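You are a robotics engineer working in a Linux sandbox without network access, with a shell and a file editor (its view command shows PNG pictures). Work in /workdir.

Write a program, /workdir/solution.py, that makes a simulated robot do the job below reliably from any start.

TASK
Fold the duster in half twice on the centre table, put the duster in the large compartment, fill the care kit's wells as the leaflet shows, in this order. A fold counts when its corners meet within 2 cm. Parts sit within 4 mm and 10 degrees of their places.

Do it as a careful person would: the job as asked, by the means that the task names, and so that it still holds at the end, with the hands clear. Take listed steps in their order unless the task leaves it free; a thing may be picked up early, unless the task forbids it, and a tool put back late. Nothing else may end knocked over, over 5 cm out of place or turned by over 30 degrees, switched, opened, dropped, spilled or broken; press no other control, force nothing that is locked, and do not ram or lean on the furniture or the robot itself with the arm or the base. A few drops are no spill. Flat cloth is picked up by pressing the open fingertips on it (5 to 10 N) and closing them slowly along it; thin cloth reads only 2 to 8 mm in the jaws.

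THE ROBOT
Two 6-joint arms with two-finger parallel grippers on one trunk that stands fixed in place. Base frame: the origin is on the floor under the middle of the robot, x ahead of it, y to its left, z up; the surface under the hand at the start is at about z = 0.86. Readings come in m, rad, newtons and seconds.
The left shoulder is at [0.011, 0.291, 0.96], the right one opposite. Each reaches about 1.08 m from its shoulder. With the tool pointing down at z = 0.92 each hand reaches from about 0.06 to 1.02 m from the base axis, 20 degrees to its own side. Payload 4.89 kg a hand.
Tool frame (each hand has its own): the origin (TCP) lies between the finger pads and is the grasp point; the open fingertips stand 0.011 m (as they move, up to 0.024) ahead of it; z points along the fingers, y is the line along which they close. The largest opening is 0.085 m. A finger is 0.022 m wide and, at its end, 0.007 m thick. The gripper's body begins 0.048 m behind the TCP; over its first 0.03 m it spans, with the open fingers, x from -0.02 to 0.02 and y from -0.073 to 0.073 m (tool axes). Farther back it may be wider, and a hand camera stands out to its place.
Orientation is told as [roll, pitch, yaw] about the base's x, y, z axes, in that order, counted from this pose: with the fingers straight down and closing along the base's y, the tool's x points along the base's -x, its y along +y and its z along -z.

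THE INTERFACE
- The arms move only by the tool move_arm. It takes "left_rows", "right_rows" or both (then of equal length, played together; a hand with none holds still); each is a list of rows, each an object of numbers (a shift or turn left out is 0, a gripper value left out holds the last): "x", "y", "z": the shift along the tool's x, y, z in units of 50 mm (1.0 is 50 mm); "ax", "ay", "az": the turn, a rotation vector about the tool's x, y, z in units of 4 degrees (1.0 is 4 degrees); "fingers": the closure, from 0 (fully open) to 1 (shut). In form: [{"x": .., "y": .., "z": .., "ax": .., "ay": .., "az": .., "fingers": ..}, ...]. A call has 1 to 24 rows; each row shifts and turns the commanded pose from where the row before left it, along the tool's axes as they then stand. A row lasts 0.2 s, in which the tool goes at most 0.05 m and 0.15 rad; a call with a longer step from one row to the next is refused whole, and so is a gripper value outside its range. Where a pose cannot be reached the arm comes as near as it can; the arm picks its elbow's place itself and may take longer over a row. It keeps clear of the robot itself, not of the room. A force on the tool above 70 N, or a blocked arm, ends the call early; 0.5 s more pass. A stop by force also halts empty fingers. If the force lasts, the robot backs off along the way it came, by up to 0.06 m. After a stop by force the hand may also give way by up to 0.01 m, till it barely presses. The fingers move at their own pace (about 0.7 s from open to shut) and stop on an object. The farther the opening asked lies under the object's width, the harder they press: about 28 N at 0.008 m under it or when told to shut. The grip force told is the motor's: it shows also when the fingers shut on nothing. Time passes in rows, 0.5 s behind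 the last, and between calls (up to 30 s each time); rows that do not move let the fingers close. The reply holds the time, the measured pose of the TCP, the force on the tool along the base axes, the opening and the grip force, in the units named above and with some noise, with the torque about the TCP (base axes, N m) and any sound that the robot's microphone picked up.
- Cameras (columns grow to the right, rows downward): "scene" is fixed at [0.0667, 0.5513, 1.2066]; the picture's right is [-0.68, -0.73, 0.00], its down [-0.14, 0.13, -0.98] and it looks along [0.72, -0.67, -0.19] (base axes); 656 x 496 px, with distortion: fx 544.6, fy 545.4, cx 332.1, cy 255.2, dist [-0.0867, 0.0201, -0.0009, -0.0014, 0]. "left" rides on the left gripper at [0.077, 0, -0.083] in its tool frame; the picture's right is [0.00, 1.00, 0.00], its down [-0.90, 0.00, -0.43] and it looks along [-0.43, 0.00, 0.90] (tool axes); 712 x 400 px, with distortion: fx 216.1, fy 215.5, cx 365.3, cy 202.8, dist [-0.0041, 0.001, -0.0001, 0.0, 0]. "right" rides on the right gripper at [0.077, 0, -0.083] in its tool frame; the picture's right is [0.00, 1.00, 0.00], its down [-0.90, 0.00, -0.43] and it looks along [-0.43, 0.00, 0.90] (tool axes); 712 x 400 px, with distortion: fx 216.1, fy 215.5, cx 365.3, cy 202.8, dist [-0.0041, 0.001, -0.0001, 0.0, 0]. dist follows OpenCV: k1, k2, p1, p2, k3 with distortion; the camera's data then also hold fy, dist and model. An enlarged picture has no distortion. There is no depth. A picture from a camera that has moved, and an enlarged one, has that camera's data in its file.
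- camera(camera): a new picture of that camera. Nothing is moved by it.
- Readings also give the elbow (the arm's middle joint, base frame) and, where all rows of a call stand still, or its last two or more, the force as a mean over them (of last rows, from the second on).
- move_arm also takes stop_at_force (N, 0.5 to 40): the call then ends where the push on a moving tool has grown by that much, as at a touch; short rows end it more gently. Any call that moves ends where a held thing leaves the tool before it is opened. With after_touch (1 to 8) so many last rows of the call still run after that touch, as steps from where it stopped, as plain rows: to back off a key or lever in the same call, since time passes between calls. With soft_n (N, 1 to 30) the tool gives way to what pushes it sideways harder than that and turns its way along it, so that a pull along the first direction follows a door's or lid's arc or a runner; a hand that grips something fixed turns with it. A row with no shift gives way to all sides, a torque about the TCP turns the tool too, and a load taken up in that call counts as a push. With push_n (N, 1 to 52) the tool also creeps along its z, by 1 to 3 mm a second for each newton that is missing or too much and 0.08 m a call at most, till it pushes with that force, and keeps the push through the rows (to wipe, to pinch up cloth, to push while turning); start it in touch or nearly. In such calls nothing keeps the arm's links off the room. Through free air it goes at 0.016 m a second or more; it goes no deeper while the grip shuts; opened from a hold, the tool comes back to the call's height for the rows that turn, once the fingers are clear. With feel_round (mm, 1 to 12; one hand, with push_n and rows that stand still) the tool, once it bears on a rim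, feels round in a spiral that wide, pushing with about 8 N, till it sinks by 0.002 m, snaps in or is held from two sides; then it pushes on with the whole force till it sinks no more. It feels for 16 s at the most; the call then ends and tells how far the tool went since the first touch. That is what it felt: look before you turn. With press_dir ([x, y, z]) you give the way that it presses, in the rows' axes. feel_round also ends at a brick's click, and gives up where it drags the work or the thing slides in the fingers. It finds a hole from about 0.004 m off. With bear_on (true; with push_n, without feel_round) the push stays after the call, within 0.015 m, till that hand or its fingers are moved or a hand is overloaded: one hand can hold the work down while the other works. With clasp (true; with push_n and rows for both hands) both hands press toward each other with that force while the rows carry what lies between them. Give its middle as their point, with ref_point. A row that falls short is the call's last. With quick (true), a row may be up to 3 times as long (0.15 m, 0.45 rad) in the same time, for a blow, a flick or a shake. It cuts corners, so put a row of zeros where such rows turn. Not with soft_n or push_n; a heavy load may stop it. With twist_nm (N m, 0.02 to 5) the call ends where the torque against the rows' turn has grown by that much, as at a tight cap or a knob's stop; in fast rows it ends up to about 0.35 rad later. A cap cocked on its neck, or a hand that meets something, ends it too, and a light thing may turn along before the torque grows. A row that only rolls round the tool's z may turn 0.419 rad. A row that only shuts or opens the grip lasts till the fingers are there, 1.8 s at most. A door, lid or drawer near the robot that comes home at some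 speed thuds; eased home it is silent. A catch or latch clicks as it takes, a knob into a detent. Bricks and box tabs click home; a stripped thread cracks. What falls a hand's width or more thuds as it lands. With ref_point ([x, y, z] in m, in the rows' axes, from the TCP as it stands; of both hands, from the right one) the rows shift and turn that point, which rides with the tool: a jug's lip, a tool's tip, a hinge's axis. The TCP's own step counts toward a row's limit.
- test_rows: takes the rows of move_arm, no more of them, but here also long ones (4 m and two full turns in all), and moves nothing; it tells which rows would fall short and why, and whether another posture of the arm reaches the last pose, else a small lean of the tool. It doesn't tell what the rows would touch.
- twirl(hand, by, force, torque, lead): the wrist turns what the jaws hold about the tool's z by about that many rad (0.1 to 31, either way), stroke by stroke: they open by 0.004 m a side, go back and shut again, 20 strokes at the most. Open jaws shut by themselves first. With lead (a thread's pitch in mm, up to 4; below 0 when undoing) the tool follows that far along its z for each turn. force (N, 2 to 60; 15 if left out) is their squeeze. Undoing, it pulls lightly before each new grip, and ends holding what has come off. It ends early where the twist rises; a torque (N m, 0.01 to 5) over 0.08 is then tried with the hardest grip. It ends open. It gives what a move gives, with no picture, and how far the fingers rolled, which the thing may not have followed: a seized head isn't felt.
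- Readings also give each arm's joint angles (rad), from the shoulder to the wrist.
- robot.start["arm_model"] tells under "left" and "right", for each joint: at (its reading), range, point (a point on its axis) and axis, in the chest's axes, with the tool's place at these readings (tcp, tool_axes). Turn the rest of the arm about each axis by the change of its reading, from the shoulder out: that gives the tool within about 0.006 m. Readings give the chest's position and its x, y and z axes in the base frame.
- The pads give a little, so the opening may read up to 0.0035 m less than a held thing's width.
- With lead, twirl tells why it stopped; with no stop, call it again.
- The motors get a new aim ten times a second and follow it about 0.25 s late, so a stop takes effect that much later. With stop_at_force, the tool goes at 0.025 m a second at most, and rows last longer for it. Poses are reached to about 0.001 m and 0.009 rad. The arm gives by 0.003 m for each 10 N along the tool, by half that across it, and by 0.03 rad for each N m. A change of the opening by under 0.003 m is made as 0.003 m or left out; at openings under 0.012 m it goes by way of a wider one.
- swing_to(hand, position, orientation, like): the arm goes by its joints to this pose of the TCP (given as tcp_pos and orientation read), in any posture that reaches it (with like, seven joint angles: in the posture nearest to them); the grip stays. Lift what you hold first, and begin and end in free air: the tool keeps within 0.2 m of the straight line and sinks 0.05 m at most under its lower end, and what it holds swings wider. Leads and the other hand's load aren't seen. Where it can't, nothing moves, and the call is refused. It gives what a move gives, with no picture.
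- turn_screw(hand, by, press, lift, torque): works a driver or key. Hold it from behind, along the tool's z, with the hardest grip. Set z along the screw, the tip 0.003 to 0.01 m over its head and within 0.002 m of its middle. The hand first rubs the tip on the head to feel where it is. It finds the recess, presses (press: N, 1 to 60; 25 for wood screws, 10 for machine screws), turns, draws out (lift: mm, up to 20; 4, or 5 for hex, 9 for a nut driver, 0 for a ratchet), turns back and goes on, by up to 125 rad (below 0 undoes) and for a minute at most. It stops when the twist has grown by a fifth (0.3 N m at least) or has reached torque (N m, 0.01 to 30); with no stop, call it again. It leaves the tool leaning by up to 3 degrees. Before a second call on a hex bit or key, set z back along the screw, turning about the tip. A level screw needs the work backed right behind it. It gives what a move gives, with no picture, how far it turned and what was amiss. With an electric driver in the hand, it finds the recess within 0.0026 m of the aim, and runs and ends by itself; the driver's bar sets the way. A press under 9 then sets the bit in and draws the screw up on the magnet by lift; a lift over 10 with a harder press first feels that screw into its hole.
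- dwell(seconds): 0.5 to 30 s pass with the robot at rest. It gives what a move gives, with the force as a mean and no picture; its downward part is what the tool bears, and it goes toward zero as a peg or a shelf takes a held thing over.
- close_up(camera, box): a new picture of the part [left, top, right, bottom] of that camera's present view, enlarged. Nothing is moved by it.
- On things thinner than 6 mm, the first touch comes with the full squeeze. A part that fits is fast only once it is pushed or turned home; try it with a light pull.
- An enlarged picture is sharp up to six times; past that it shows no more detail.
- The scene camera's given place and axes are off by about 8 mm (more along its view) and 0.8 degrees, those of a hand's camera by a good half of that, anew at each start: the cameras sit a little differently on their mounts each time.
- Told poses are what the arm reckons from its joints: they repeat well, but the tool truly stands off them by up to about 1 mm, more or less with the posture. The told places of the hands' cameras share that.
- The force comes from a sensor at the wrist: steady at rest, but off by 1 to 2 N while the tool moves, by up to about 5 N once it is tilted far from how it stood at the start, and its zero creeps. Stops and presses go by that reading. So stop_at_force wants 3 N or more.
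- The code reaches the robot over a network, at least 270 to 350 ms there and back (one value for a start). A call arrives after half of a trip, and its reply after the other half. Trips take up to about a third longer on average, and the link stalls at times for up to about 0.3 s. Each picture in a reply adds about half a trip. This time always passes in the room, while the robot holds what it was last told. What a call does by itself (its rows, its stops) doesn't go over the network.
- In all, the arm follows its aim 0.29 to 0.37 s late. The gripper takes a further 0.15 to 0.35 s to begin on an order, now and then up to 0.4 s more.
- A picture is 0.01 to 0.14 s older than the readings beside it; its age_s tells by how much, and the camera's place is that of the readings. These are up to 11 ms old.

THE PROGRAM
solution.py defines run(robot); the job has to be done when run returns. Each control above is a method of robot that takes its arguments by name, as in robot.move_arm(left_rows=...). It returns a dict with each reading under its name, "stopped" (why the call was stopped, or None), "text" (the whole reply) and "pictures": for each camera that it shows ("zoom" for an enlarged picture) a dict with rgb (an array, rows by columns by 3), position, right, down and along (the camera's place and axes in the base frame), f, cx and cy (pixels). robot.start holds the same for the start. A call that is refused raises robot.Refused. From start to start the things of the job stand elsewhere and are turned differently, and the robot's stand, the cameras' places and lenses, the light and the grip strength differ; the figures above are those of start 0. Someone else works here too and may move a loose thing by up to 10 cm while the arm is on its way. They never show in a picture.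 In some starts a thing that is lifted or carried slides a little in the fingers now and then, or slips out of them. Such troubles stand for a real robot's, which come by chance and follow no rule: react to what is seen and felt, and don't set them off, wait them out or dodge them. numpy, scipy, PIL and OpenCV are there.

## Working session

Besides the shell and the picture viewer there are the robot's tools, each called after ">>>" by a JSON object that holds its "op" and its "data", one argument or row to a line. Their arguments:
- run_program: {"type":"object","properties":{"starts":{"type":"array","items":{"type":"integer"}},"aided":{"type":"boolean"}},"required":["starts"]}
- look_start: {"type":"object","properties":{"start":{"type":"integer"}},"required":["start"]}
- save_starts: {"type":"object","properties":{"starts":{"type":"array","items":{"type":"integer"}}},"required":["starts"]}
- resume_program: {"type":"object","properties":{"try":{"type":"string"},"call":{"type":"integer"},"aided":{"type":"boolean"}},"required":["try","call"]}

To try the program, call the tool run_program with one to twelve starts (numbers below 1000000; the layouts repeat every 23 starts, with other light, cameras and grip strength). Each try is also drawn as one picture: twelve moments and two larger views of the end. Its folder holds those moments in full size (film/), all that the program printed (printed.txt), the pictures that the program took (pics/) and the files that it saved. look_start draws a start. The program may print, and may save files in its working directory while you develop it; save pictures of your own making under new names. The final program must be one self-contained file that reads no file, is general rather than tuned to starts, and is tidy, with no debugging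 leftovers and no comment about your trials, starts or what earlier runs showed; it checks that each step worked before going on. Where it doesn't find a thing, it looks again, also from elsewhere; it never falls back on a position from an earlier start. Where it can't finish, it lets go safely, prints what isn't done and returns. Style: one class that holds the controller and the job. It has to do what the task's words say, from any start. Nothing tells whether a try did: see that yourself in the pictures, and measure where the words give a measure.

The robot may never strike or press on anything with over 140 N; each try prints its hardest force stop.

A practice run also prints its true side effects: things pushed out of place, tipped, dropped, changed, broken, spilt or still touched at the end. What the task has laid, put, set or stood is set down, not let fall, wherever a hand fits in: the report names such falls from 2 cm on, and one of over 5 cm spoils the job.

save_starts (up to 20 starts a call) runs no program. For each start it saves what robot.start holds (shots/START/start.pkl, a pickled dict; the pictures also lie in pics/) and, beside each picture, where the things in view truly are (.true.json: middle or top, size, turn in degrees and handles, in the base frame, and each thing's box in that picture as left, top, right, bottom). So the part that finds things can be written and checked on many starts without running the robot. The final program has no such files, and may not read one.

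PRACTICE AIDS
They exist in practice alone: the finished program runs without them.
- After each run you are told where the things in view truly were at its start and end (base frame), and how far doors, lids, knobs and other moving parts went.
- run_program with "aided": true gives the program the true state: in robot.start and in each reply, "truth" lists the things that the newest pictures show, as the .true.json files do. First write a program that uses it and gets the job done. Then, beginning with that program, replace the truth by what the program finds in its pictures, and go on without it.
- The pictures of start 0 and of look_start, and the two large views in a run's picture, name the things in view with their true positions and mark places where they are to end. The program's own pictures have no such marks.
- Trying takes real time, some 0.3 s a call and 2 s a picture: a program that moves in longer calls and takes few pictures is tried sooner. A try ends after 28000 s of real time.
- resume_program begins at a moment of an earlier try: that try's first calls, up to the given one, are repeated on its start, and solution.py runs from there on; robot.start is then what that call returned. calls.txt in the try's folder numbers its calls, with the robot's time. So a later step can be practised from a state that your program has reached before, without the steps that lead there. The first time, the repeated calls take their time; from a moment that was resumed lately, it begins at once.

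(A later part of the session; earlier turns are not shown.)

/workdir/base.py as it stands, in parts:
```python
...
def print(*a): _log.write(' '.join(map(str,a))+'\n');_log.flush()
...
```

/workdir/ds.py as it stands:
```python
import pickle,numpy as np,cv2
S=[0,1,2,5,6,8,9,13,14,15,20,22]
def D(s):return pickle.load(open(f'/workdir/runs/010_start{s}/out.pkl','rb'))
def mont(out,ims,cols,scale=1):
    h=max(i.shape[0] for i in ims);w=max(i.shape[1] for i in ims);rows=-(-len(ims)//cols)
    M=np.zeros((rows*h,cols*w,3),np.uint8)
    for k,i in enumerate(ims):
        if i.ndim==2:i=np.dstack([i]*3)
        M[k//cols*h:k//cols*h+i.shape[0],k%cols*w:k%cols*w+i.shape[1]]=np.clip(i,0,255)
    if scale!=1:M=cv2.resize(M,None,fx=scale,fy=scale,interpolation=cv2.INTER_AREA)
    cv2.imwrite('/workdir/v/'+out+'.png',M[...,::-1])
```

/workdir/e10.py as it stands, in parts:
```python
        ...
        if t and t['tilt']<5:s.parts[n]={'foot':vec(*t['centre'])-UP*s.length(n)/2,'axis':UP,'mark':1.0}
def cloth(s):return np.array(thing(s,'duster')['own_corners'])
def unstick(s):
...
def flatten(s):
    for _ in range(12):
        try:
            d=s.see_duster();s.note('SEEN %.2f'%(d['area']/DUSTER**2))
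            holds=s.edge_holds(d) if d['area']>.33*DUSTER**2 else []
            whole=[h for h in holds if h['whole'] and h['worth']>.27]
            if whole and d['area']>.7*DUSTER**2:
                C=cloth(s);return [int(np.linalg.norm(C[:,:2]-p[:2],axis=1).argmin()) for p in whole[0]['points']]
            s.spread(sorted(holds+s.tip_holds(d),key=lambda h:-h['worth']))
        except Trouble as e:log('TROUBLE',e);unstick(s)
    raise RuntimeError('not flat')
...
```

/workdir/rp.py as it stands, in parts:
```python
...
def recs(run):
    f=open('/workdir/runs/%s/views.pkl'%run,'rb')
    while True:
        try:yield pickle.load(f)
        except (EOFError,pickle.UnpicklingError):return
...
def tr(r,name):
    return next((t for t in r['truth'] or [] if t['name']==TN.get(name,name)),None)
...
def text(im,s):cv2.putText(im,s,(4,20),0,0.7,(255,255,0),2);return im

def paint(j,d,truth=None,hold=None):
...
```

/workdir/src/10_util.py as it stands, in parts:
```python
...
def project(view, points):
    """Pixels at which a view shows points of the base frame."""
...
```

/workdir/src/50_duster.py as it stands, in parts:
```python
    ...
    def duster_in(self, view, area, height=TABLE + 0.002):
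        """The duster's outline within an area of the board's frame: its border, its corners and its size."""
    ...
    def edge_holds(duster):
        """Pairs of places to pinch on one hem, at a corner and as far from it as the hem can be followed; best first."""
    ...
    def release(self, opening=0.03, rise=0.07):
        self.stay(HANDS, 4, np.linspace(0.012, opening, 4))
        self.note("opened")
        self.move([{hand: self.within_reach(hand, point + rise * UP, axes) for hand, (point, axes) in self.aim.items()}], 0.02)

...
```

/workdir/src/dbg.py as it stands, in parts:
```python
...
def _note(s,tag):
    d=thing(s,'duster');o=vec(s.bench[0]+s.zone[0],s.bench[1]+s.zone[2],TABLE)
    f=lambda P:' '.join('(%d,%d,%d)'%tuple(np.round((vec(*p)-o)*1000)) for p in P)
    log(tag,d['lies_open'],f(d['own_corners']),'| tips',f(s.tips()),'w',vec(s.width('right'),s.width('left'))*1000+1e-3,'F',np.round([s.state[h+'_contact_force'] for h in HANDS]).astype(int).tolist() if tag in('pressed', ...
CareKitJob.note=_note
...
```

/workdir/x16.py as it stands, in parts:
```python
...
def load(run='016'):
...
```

```bash
cd /workdir; cat > tmp/a.py <<'E'
from x16 import *
rows=load();G=[r for r in rows if 'left' in r and r['wd']>1.3 and np.abs(r['hang']-[0,16,0]).max()<25 and r['opening']>.03]
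f=lambda v:'%d/%d'%(v[0],v[2])
for o in(.038,.05):
  for lean in(0,.45,.8):
    for h in(.008,.018,.03):
        S=[r for r in G if r['opening']==o and r['lean']==lean and r['h']==h]
        print(o,lean,h,' | '.join('%s w%.1f %+d %s>%s%s'%('W' if r['wide']>.04 else 'n',r['wd'],r['hang'][2],f(r['opened']),f(r['left']),(' '+r['post_'] if 0 else '')+(' %s:%s'%(r['R']['v']['post'][0],f(r['post'])) if r['R']['v']['post'] else '')) for r in S))
E
PYTHONPATH=.:$PYTHONPATH python3 tmp/a.py
```

```text
0.038 0 0.008 W w2.0 +0 11/1>11/1 | W w2.3 +6 20/3>20/3 | W w2.0 +21 25/17>25/17 | W w2.5 +0 16/4>16/4 | n w2.5 +1 10/4>10/4 p:20/2 | W w2.7 +9 27/8>27/8 | W w2.3 -1 19/9>19/9 | n w2.3 +0 4/1>4/1 p:4/1
0.038 0 0.018 W w2.1 +0 24/1>24/1 s:29/1
0.038 0 0.03 n w2.4 +0 15/1>15/1 | W w2.6 -21 -4/1>-4/1 p:-4/1 | W w2.0 -23 0/1>0/1 p:0/1 | n w2.0 -12 -2/6>-2/6 | n w2.4 +9 32/14>32/14
0.038 0.45 0.008 W w2.0 +11 -3/25>10/26 p:19/18 | n w2.0 -21 0/2>1/2 s:51/2 | n w2.5 +0 -3/4>7/2 s:31/1 | n w2.4 +0 -1/9>14/3 | n w3.5 -3 -13/3>-12/3 | n w2.4 +14 2/8>16/6 s:58/1 | n w2.0 -10 0/5>6/4 s:59/8 | W w3.7 +9 0/18>9/15 | W w2.4 +3 3/27>32/8
0.038 0.45 0.018 W w2.3 -21 -9/2>-9/2 | W w2.0 -12 -2/7>1/9 | W w2.0 +9 16/26>15/15 p:17/8 | W w2.0 +0 12/5>12/5 p:21/5 | n w2.0 -17 -12/2>-12/2 p:-13/2 | n w2.7 +3 -1/27>16/15 p:17/9 | n w3.2 -3 -2/6>0/6 | n w2.3 -19 -12/9>-11/9
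0.038 0.45 0.03 W w2.4 +20 26/18>26/18 s:77/25 | W w2.4 +0 27/2>27/2 s:27/3 | n w2.9 +21 -9/47>39/13 p:39/13
0.038 0.8 0.008 W w2.5 -2 0/15>24/5 | W w2.1 +3 0/2>0/2 | n w1.9 -12 6/1>19/1 | n w1.6 -13 -10/2>5/4
0.038 0.8 0.018 n w2.4 -2 0/16>23/2 p:29/2 | n w2.0 +7 3/25>26/2 p:26/2
0.038 0.8 0.03 W w2.5 -5 0/21>15/4 p:19/2 | W w2.4 +10 -7/41>27/14 | W w2.0 -9 4/8>5/10
0.05 0 0.008 W w3.2 +0 18/2>18/2 p:18/2 | W w2.9 +8 30/6>30/6 p:34/8 | W w10.1 +0 13/2>13/2 p:12/2 | W w2.9 +11 20/12>20/12 p:23/9 | n w2.9 +5 5/21>20/11 p:20/11
0.05 0 0.018 n w2.4 +0 16/3>16/3 | n w10.0 -3 13/16>15/2 | W w11.2 +0 29/3>29/3 s:42/3 | W w2.9 +10 33/19>33/19 s:60/10 | n w10.1 +5 16/13>30/1 p:32/1 | n w2.7 +4 18/9>21/8 p:19/2 | W w2.3 -23 -7/8>-7/8 p:-15/3 | W w2.3 -23 -3/3>-3/2 p:1/2 | W w2.3 -22 -6/6>-6/6 s:-5/3 | W w2.3 -22 -8/2>-8/2 s:-2/3 | n w2.4 -12 3/2>3/2 | n w8.8 +0 16/13>18/2
0.05 0 0.03 n w2.7 -19 1/12>1/12 s:10/3 | W w2.9 +0 36/10>36/10 | W w10.4 +0 15/2>15/2 | W w4.7 +20 47/19>47/19 p:51/20 | W w2.3 +0 3/6>3/6 p:17/1 | W w2.3 +0 18/1>18/1 | W w9.7 +0 31/3>31/3 | W w2.7 +1 4/5>3/5
0.05 0.45 0.008 W w2.4 +13 0/19>9/21 p:16/17 | W w4.1 +20 9/33>20/24 p:27/11 | W w9.9 +0 0/13>17/2 p:17/2 | W w2.6 +0 -10/13>4/5 p:1/7 | W w2.4 -10 16/1>16/1 | n w2.1 +0 -1/13>2/12 p:9/7 | n w2.9 -2 -1/2>-1/2 s:46/2 | n w2.3 +0 -1/8>16/2 s:21/1 | W w2.4 -4 2/11>25/3 s:45/1 | W w2.7 +1 3/19>31/5 s:52/2 | W w2.7 -19 -27/7>-24/11 s:19/7
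0.05 0.45 0.018 W w3.2 +12 26/14>26/14 | W w2.7 +0 1/25>37/7 | W w2.8 +15 5/40>22/6 | W w2.4 +20 -2/30>21/21 | n w2.3 -14 -1/2>-1/2 s:34/7 | n w1.6 +12 0/23>6/19 s:62/9 | n w10.7 +0 0/19>22/3 s:38/3 | n w10.5 +2 -3/24>20/3 s:45/5
0.05 0.45 0.03 n w10.9 +2 20/8>31/3 s:49/3 | n w2.3 +8 0/36>39/4 s:41/3 | n w9.5 -8 10/15>21/4 | n w3.2 +1 32/4>32/4
0.05 0.8 0.008 W w2.5 +4 7/23>38/7 | W w2.9 +11 9/18>30/12 | n w2.3 +17 11/23>35/16 | n w2.3 -6 -4/15>11/9
0.05 0.8 0.018 n w3.2 +8 3/23>21/6 | n w8.8 -2 0/14>34/3 | n w2.0 +11 0/9>17/5 p:17/5 | n w2.0 -3 -11/4>-8/3 p:-9/1 | W w1.6 -1 15/4>17/5 p:17/5 | W w2.4 -5 15/4>17/2 p:25/2 | n w2.7 +0 9/7>22/2 p:26/1 | n w2.4 -13 -1/2>-1/2 p:-1/2
0.05 0.8 0.03 W w2.7 +13 3/44>31/17 s:58/3 | W w2.0 +9 13/35>33/4 s:33/3
```

```bash
cd /workdir; cat > tmp/a.py <<'E'
from x16 import *
rows=load();G=[r for r in rows if 'left' in r and r['wd']>1.3]
from collections import defaultdict
by=defaultdict(list)
for r in G:by[id(r['R'])].append(r)
for S in by.values():
    if len(S)<2:continue
    R=S[0]['R'];a,l=R['away'],R['line'];p=R['pair'];q=[(p[0]+(p[0]-p[1]))%4,(p[1]+(p[1]-p[0]))%4];v=R['v'];inner=(v['within']+v['opening']/2)*1e3
    H,T=R['hang'][:2];L=R['left'][0];T2=R['down'][1]
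    if S[0]['start'] in('5','18','40','34','17','28'):print(S[0]['start'],int(R['t']),q,'span0 %d'%S[0]['span0'],'z0',[int(s['z0']) for s in S],'hz',[int(s['hang'][2]) for s in S],'| hang len',np.round(np.linalg.norm(T-H[q],axis=1)*1e3+inner).astype(int),'w %d'%(np.linalg.norm(H[q[0]]-H[q[1]])*1e3),'| laid s',np.round((L[q]-T2)@a*1e3).astype(int),'lat',np.round((L[q]-T2)@l*1e3*[-1,1]).astype(int),'z',np.round((L[q,2]-.86)*1e3).astype(int),'w %d'%(np.linalg.norm(L[q[0]]-L[q[1]])*1e3),'| left',[(int(s['left'][0]-inner),int(s['left'][2])) for s in S])
E
PYTHONPATH=.:$PYTHONPATH python3 tmp/a.py
cat > tmp/b.py <<'E'
from rp import *
ims=[]
for s in (5,18,40):
    for r in recs(f'016_start{s}'):
        if r['by'][0]=='cycle':
            j,v=load(r);im=v['rgb'].copy();t=tr(r,'duster')
            for i,p in enumerate(project(v,np.array(t['own_corners']))):cv2.putText(im,str(i),np.round(p).astype(int).tolist(),0,.8,(0,0,255),2);cv2.circle(im,np.round(p).astype(int).tolist(),4,(0,0,255),-1)
            ims.append(text(im,'%s %d'%(s,r['t'])))
mont('a',ims[:20],5,0.5)
E
PYTHONPATH=.:$PYTHONPATH python3 tmp/b.py
```

```text
17 153 [1, 2] span0 289 z0 [3, 2] hz [21, 0] | hang len [299 292] w 288 | laid s [-116 -118] lat [ 8 25] z [16  1] w 290 | left [(-6, 17), (-15, 4)]
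17 183 [0, 3] span0 290 z0 [16, 1] hz [26, 1] | hang len [296 293] w 287 | laid s [-120 -114] lat [23 10] z [6 1] w 290 | left [(-11, 25), (-21, 4)]
17 242 [1, 2] span0 279 z0 [9, 1] hz [12, 0] | hang len [297 280] w 289 | laid s [-75 -59] lat [-7 43] z [22  1] w 284 | left [(-18, 14), (-7, 7)]
17 290 [0, 3] span0 282 z0 [20, 1] hz [13, -1] | hang len [284 289] w 292 | laid s [-111 -115] lat [32  8] z [14  1] w 290 | left [(-5, 22), (-11, 2)]
17 323 [1, 2] span0 288 z0 [14, 1] hz [10, -13] | hang len [286 294] w 270 | laid s [ -87 -132] lat [-2 -1] z [2 1] w 256 | left [(-17, 16), (-11, 3)]
17 349 [0, 3] span0 256 z0 [2, 1] hz [-21, 0] | hang len [273 293] w 284 | laid s [-79 -98] lat [ 56 -11] z [38  1] w 272 | left [(-30, 2), (-24, 2)]
17 385 [1, 2] span0 279 z0 [35, 1] hz [8, -231] | hang len [260 447] w 127 | laid s [ -94 -146] lat [  15 -227] z [   1 -115] w 131 | left [(-18, 20), (135, -6)]
17 525 [1, 2] span0 287 z0 [6, 1] hz [-101, -358] | hang len [384 373] w 211 | laid s [-188  -73] lat [  10 -291] z [-859 -849] w 118 | left [(159, -838), (74, -859)]
18 168 [3, 2] span0 280 z0 [1, 8] hz [-2, 14] | hang len [284 301] w 290 | laid s [ -77 -138] lat [29  3] z [1 1] w 286 | left [(-3, 9), (0, 9)]
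18 200 [0, 1] span0 286 z0 [1, 1] hz [-26, -11] | hang len [262 291] w 273 | laid s [ -47 -113] lat [ 37 -22] z [7 3] w 276 | left [(-40, 5), (-29, 1)]
18 259 [3, 2] span0 276 z0 [3, 13] hz [-38, -10] | hang len [ 78 154] w 266 | laid s [29 80] lat [13 10] z [4 9] w 271 | left [(-66, 2), (-28, 1)]
18 298 [0, 1] span0 271 z0 [4, 9] hz [-65, 2] | hang len [229 151] w 244 | laid s [-51  76] lat [-29  44] z [15  1] w 285 | left [(-90, 19), (-29, 4)]
18 325 [3, 2] span0 285 z0 [15, 1] hz [11, -3] | hang len [175 165] w 180 | laid s [ 8 35] lat [-56 -54] z [1 2] w 159 | left [(-27, 5), (-53, 3)]
18 499 [3, 2] span0 292 z0 [16, 1] hz [-1, -5] | hang len [288 291] w 293 | laid s [-143  -84] lat [-7 31] z [15  9] w 293 | left [(-27, 5), (-27, 2)]
18 546 [0, 1] span0 293 z0 [15, 9] hz [15, 20] | hang len [294 291] w 289 | laid s [-89 -78] lat [12 14] z [8 1] w 288 | left [(-22, 6), (-23, 21)]
18 574 [3, 2] span0 288 z0 [8, 1] hz [0, 0] | hang len [300 284] w 284 | laid s [-128 -106] lat [ 1 29] z [11 17] w 287 | left [(0, 17), (11, 2)]
18 600 [0, 1] span0 287 z0 [11, 17] hz [13, 11] | hang len [297 279] w 290 | laid s [-180 -116] lat [-10  27] z [12  1] w 291 | left [(-10, 5), (1, 17)]
18 632 [3, 2] span0 291 z0 [12, 1] hz [20, 0] | hang len [283 299] w 286 | laid s [ -93 -109] lat [25  6] z [ 8 11] w 290 | left [(-5, 18), (-4, 2)]
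18 673 [0, 1] span0 284 z0 [6, 11] hz [13, 10] | hang len [300 280] w 289 | laid s [-133 -119] lat [12 29] z [12  1] w 292 | left [(-7, 12), (-12, 14)]
18 703 [3, 2] span0 292 z0 [12, 1] hz [14, -1] | hang len [291 289] w 286 | laid s [-162 -117] lat [-2 17] z [ 7 13] w 287 | left [(-12, 12), (0, 3)]
18 743 [0, 1] span0 287 z0 [7, 13] hz [13, 8] | hang len [302 283] w 288 | laid s [-132 -121] lat [14 22] z [10  1] w 292 | left [(-7, 11), (-11, 15)]
28 269 [2, 3] span0 290 z0 [1, 8] hz [-2, -4] | hang len [287 303] w 282 | laid s [-112 -132] lat [ 44 -13] z [ 1 16] w 288 | left [(-13, 4), (-19, 13)]
28 302 [1, 0] span0 288 z0 [1, 16] hz [0, 11] | hang len [288 294] w 276 | laid s [-96 -98] lat [-9 38] z [1 6] w 283 | left [(-31, 2), (-24, 12)]
28 342 [2, 3] span0 282 z0 [1, 6] hz [4, 11] | hang len [270 286] w 278 | laid s [-38 -69] lat [ 50 -29] z [1 1] w 274 | left [(-6, 7), (-14, 12)]
28 392 [1, 0] span0 274 z0 [1, 1] hz [-298, -298] | hang len [339 359] w 270 | laid s [-38  -6] lat [-48  73] z [8 8] w 270 | left [(24, 1), (36, 1)]
28 415 [2, 3] span0 270 z0 [8, 8] hz [5, -169] | hang len [95 79] w 242 | laid s [25  2] lat [ 45 -33] z [ 9 24] w 250 | left [(-24, 11), (28, 1)]
28 454 [1, 0] span0 254 z0 [11, 23] hz [-2, 3] | hang len [248 284] w 282 | laid s [-83 -57] lat [12 35] z [1 1] w 269 | left [(-7, 5), (-32, 2)]
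28 493 [2, 3] span0 269 z0 [1, 1] hz [-5, -52] | hang len [268 231] w 279 | laid s [-67 -38] lat [ 6 37] z [ 1 11] w 281 | left [(-16, 4), (-56, 2)]
34 389 [2, 1] span0 287 z0 [16, 2] hz [-287, -297] | hang len [329 548] w 288 | laid s [-93 194] lat [   5 -252] z [ 1 15] w 287 | left [(68, 12), (-214, 2)]
34 416 [0, 3] span0 287 z0 [15, 1] hz [-8, 1] | hang len [300 274] w 278 | laid s [-105  -72] lat [26  3] z [5 2] w 285 | left [(-23, 4), (-12, 4)]
34 478 [1, 2] span0 276 z0 [16, 1] hz [14, -10] | hang len [296 256] w 289 | laid s [-79 -66] lat [-37  70] z [1 7] w 277 | left [(-15, 6), (-25, 4)]
34 517 [0, 3] span0 277 z0 [1, 7] hz [-17, 3] | hang len [275 269] w 281 | laid s [-90 -75] lat [ 54 -23] z [13  2] w 274 | left [(-44, 2), (-15, 15)]
34 575 [1, 2] span0 266 z0 [17, 2] hz [14, 3] | hang len [281 257] w 285 | laid s [-77 -53] lat [-34  77] z [1 6] w 277 | left [(-3, 22), (-4, 6)]
34 605 [0, 3] span0 277 z0 [1, 6] hz [-12, 9] | hang len [268 256] w 265 | laid s [-83 -67] lat [ 38 -23] z [18  3] w 261 | left [(-34, 6), (0, 14)]
34 647 [1, 2] span0 261 z0 [18, 3] hz [10, -9] | hang len [276 258] w 278 | laid s [-79 -69] lat [-28  73] z [ 1 13] w 276 | left [(-4, 14), (-26, 10)]
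34 682 [0, 3] span0 276 z0 [1, 13] hz [-8, 10] | hang len [258 258] w 275 | laid s [-73 -74] lat [ 50 -25] z [13  1] w 269 | left [(-26, 11), (4, 3)]
34 713 [1, 2] span0 269 z0 [13, 1] hz [10, -2] | hang len [249 255] w 270 | laid s [-64 -80] lat [-18  52] z [1 3] w 271 | left [(-11, 1), (-27, 14)]
34 741 [0, 3] span0 271 z0 [1, 3] hz [-16, 0] | hang len [265 264] w 277 | laid s [-92 -75] lat [ 54 -26] z [13  1] w 266 | left [(-34, 3), (-13, 13)]
40 221 [1, 0] span0 282 z0 [1, 1] hz [-2, 7] | hang len [295 298] w 276 | laid s [ -93 -117] lat [ 1 34] z [4 2] w 287 | left [(-8, 2), (-5, 2)]
40 264 [2, 3] span0 287 z0 [4, 2] hz [9, 3] | hang len [270 284] w 282 | laid s [ -88 -107] lat [ 45 -23] z [1 1] w 278 | left [(-22, 15), (0, 8)]
40 296 [1, 0] span0 278 z0 [1, 1] hz [-4, 1] | hang len [288 283] w 283 | laid s [-90 -81] lat [-26  62] z [9 5] w 284 | left [(-19, 3), (-13, 5)]
40 331 [2, 3] span0 282 z0 [10, 8] hz [-18, 11] | hang len [260 299] w 277 | laid s [ -74 -116] lat [ 63 -42] z [17  1] w 274 | left [(-23, 15), (-13, 19)]
40 368 [1, 0] span0 276 z0 [17, 1] hz [-12, 0] | hang len [274 301] w 281 | laid s [-78 -48] lat [ 2 43] z [2 1] w 290 | left [(-41, 2), (-26, 2)]
40 402 [2, 3] span0 290 z0 [2, 1] hz [-19, -41] | hang len [251  77] w 290 | laid s [165 -17] lat [-29 -20] z [ 5 22] w 278 | left [(-69, 11), (-39, 1)]
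40 711 [0, 1] span0 277 z0 [5, 15] hz [13, 9] | hang len [298 275] w 269 | laid s [-103  -82] lat [18 10] z [ 3 10] w 272 | left [(-13, 17), (-11, 4)]
5 244 [3, 0] span0 298 z0 [1, 1] hz [0, 0] | hang len [297 299] w 283 | laid s [-100 -100] lat [ 2 21] z [6 1] w 289 | left [(-26, 1), (-13, 3)]
5 276 [2, 1] span0 289 z0 [6, 1] hz [9, -1] | hang len [289 296] w 290 | laid s [ -83 -119] lat [24 11] z [1 1] w 293 | left [(-4, 8), (-12, 9)]
5 330 [3, 0] span0 287 z0 [1, 1] hz [-15, -11] | hang len [267 301] w 290 | laid s [-100 -127] lat [40 -9] z [5 4] w 288 | left [(-30, 3), (-8, 4)]
5 368 [2, 1] span0 288 z0 [5, 5] hz [16, -12] | hang len [298 283] w 278 | laid s [-136 -133] lat [19 23] z [1 1] w 297 | left [(0, 6), (-13, 6)]
5 399 [3, 0] span0 297 z0 [1, 1] hz [0, 2] | hang len [299 295] w 290 | laid s [-104  -93] lat [ 7 18] z [4 1] w 289 | left [(-22, 3), (-24, 3)]
5 439 [2, 1] span0 287 z0 [4, 1] hz [17, -6] | hang len [293 305] w 289 | laid s [ -67 -114] lat [33  2] z [1 1] w 291 | left [(-9, 16), (-33, 9)]
5 472 [3, 0] span0 291 z0 [1, 1] hz [-32, 0] | hang len [251 296] w 288 | laid s [ -69 -109] lat [ 47 -26] z [19  5] w 284 | left [(-29, 2), (-27, 1)]
5 680 [3, 0] span0 297 z0 [1, 3] hz [-3, -19] | hang len [264 264] w 282 | laid s [-76 -80] lat [2 9] z [14  1] w 277 | left [(-32, 6), (-43, 9)]
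5 712 [2, 1] span0 277 z0 [14, 1] hz [17, -5] | hang len [283 269] w 281 | laid s [-134  -50] lat [ 26 -39] z [ 1 13] w 246 | left [(4, 9), (-13, 7)]
5 738 [3, 0] span0 246 z0 [1, 13] hz [1, -49] | hang len [284 210] w 211 | laid s [-62  64] lat [-58  27] z [10  1] w 222 | left [(-41, 5), (-51, 11)]
```

View /workdir/v/a.png

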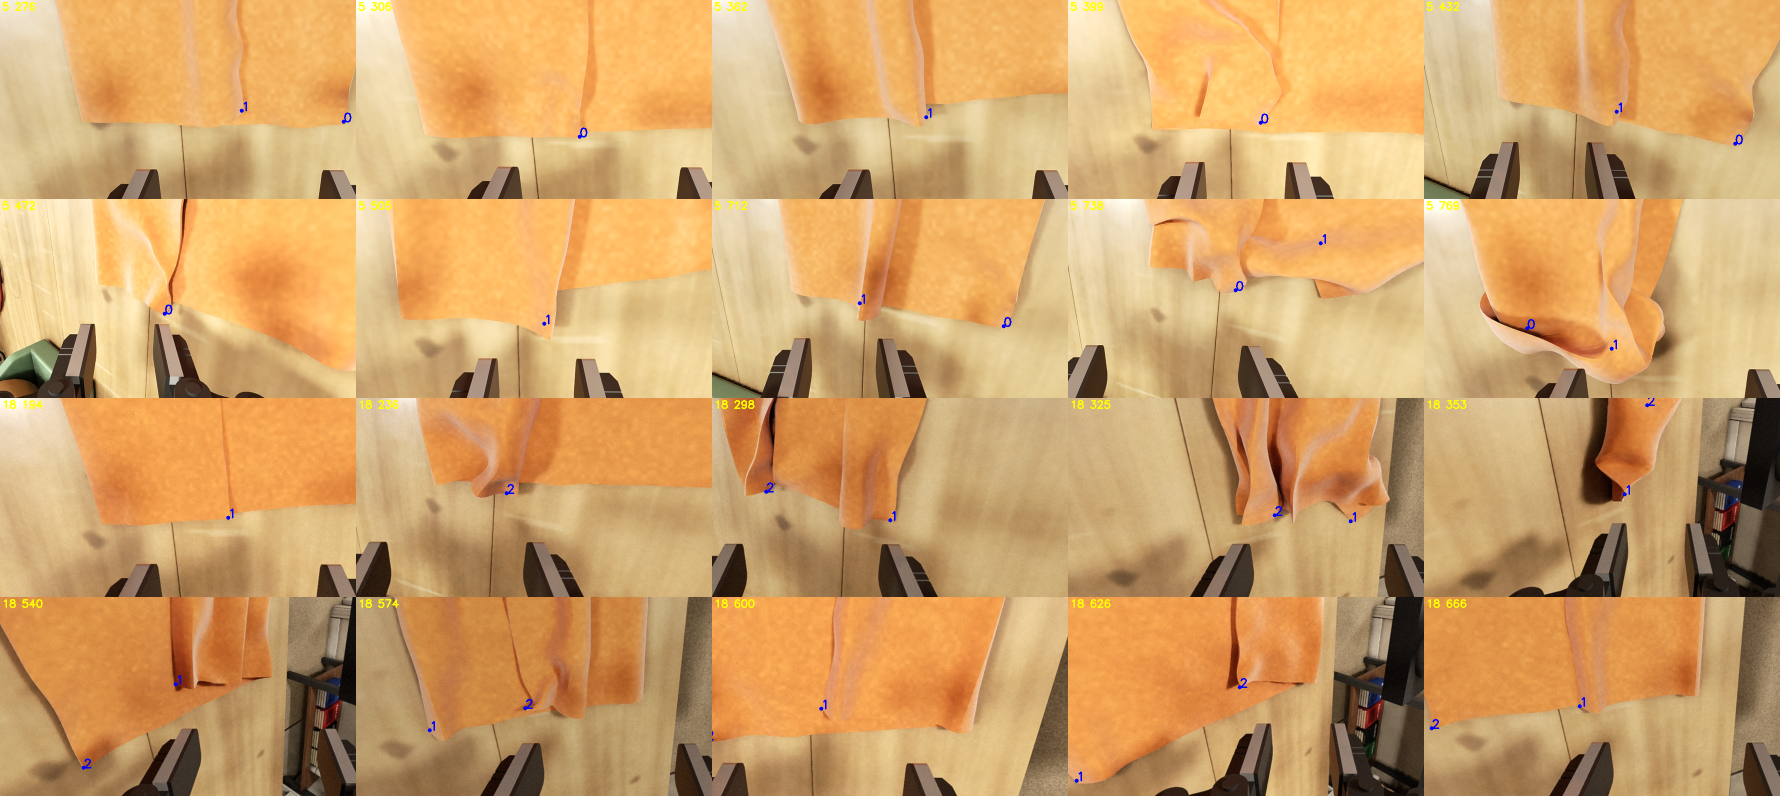

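```bash
cd /workdir
cat > tmp/a.py <<'E'
from rp import *
D=[];Dg=[];ims=[]
for d in sorted(glob.glob('runs/016_*')):
    for r in recs(d[5:]):
        t=tr(r,'duster')
        if t:
            C=np.array(t['own_corners']);D+=list(np.linalg.norm(C-np.roll(C,1,0),axis=1));
            if r['by'][0]=='see_duster' and t['lies_open']>.72 and r['t']<320:
                j,v=load(r);near,far,right,left=j.zone;du=j.duster_in(v,(near+.002,far,right-.04,left));w=[h for h in j.edge_holds(du) if h['whole']]
                print(d[9:],int(r['t']),t['lies_open'],'%.2f'%(du['area']/.09),np.round(np.linalg.norm(C-np.roll(C,1,0),axis=1)*1e3).astype(int),np.round((C[:,2]-.86)*1e3).astype(int),[(int(100*c['mark']),int(1e3*np.linalg.norm(C[:,:2]-c['point'][:2],axis=1).min())) for c in du['corners'] if c['mark']>.1])
                ims.append(text(paint(j,du,C)[:420,:500].copy(),'%s %d'%(d[14:],r['t'])))
print(np.round(np.sort(D)[::-1][:200:8]*1e3,1));mont('a',ims[:24],6,.62)
E
PYTHONPATH=.:$PYTHONPATH python3 tmp/a.py
```

```text
start10 300 0.97 0.95 [286 292 289 267] [15  5 13  1] [(81, 6), (70, 15), (57, 7), (64, 7)]Traceback (most recent call last):
  File "/workdir/tmp/a.py", line 11, in <module>
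    ims.append(text(paint(j,du,C)[:420,:500].copy(),'%s %d'%(d[14:],r['t'])))
                    ~~~~~^^^^^^^^
  File "/workdir/rp.py", line 34, in paint
    for i,p in enumerate(truth or []):cv2.drawMarker(im,px(p),(0,160,0),0,12,2)
                         ^^^^^^^^^^^
ValueError: The truth value of an array with more than one element is ambiguous. Use a.any() or a.all()
```

View /workdir/v/a.png

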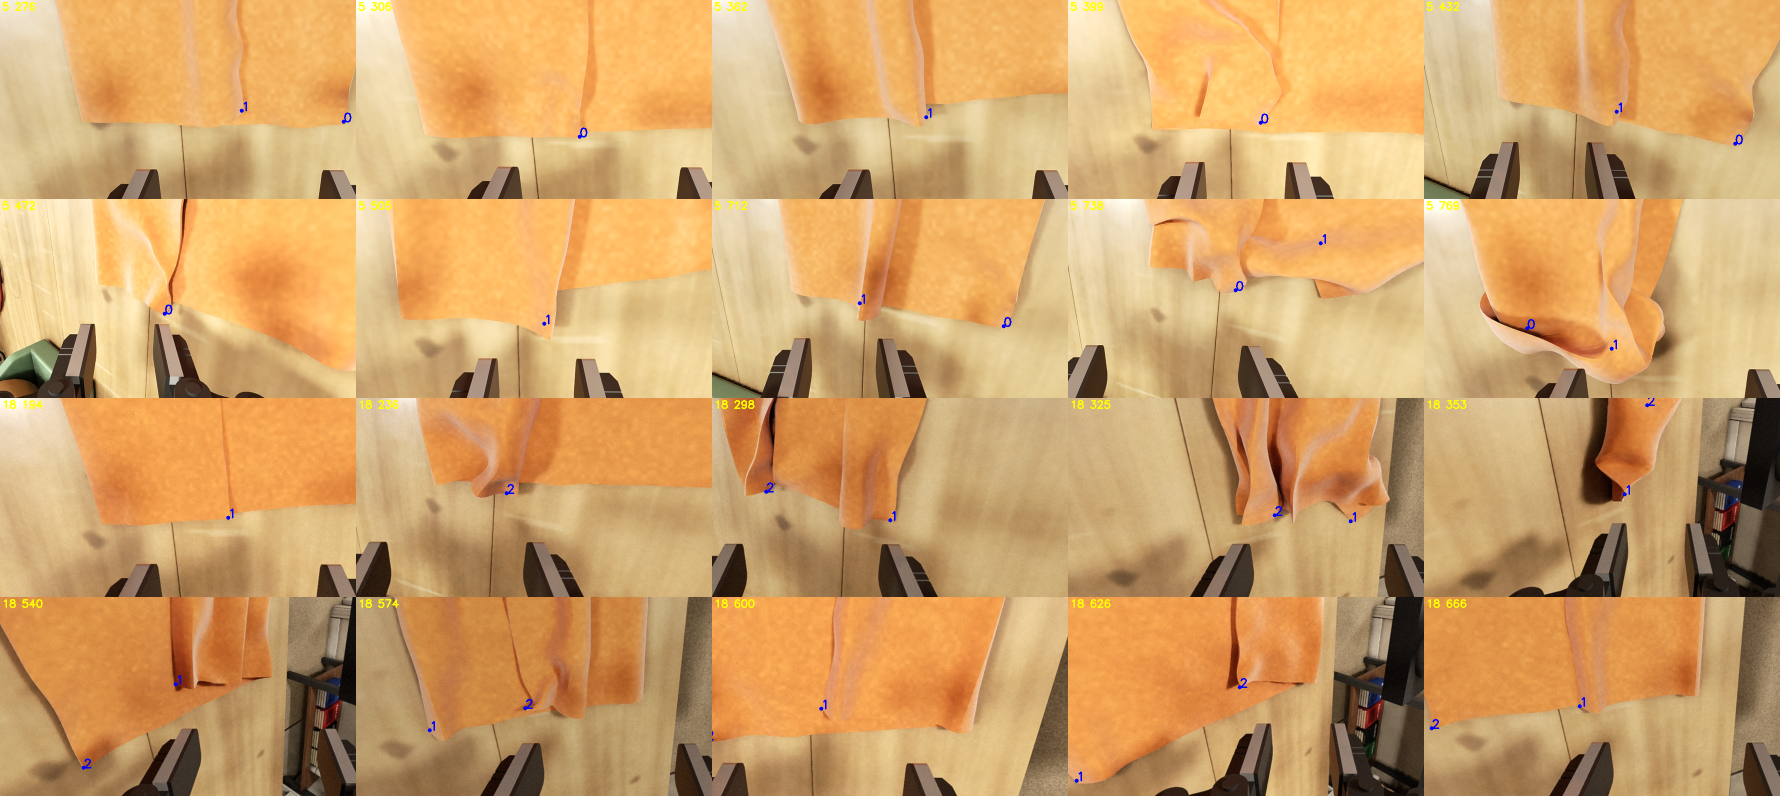

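```bash
cd /workdir; sed -i 's/paint(j,du,C)/paint(j,du,C.tolist())/' tmp/a.py; PYTHONPATH=.:$PYTHONPATH python3 tmp/a.py
```

```text
start10 300 0.97 0.95 [286 292 289 267] [15  5 13  1] [(81, 6), (70, 15), (57, 7), (64, 7)]
start11 154 0.83 0.83 [266 289 225 288] [ 1  1  1 15] [(41, 2), (19, 5)]
start11 190 0.9 0.88 [244 293 246 294] [4 4 1 1] [(74, 1), (12, 22), (14, 24), (82, 3)]
start11 236 0.89 0.88 [241 293 248 288] [3 4 1 1] [(80, 1), (17, 22), (24, 23), (47, 8)]
start17 153 0.86 0.85 [289 243 272 214] [ 3 32 23  2] [(79, 1), (12, 30), (68, 3)]
start18 143 0.89 0.87 [244 292 230 291] [1 8 6 3] [(74, 1), (82, 5)]
start21 191 0.78 0.77 [199 241 286 227] [ 1  1 11  1] [(84, 1), (14, 7), (21, 19)]
start26 202 0.82 0.81 [227 280 298 294] [4 1 1 1] [(89, 3), (85, 0), (75, 2)]
start28 269 0.89 0.86 [254 290 246 275] [ 8  1  6 25] [(83, 3), (16, 26), (62, 2)]
start3 187 0.98 0.97 [292 292 295 292] [ 4 12  1  3] [(90, 1), (37, 11), (73, 3), (81, 5)]
start33 235 0.97 0.96 [292 291 280 288] [ 7  1 10  1] [(44, 11), (14, 6), (82, 1)]
start33 291 0.97 0.95 [280 287 286 289] [9 1 9 1] [(41, 8), (15, 7), (66, 4), (46, 0)]
start34 190 0.74 0.76 [246 284 165 278] [9 1 1 3] [(30, 16)]
start34 229 0.78 0.78 [244 179 202 271] [3 8 7 1] [(59, 13)]
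start34 268 0.79 0.79 [242 265 195 281] [ 2  1  2 13] [(85, 5)]
start34 307 0.78 0.78 [229 292 245 258] [ 8  1  4 19] [(81, 12), (68, 0)]
start40 186 0.76 0.76 [256 284 276 154] [ 1  1 24  1] [(13, 2)]
start40 221 0.86 0.83 [231 279 250 283] [27 21  1  1] [(84, 2), (41, 4)]
start5 244 0.97 0.95 [287 279 299 293] [1 1 1 1] [(79, 3), (44, 6), (83, 1), (87, 2)]
[298.6 296.3 294.8 293.5 293.  292.2 291.7 291.1 290.7 290.3 290.  289.3
 288.9 288.2 287.9 287.4 286.8 286.1 285.6 284.4 284.  283.1 282.5 282.
 281.1]
```

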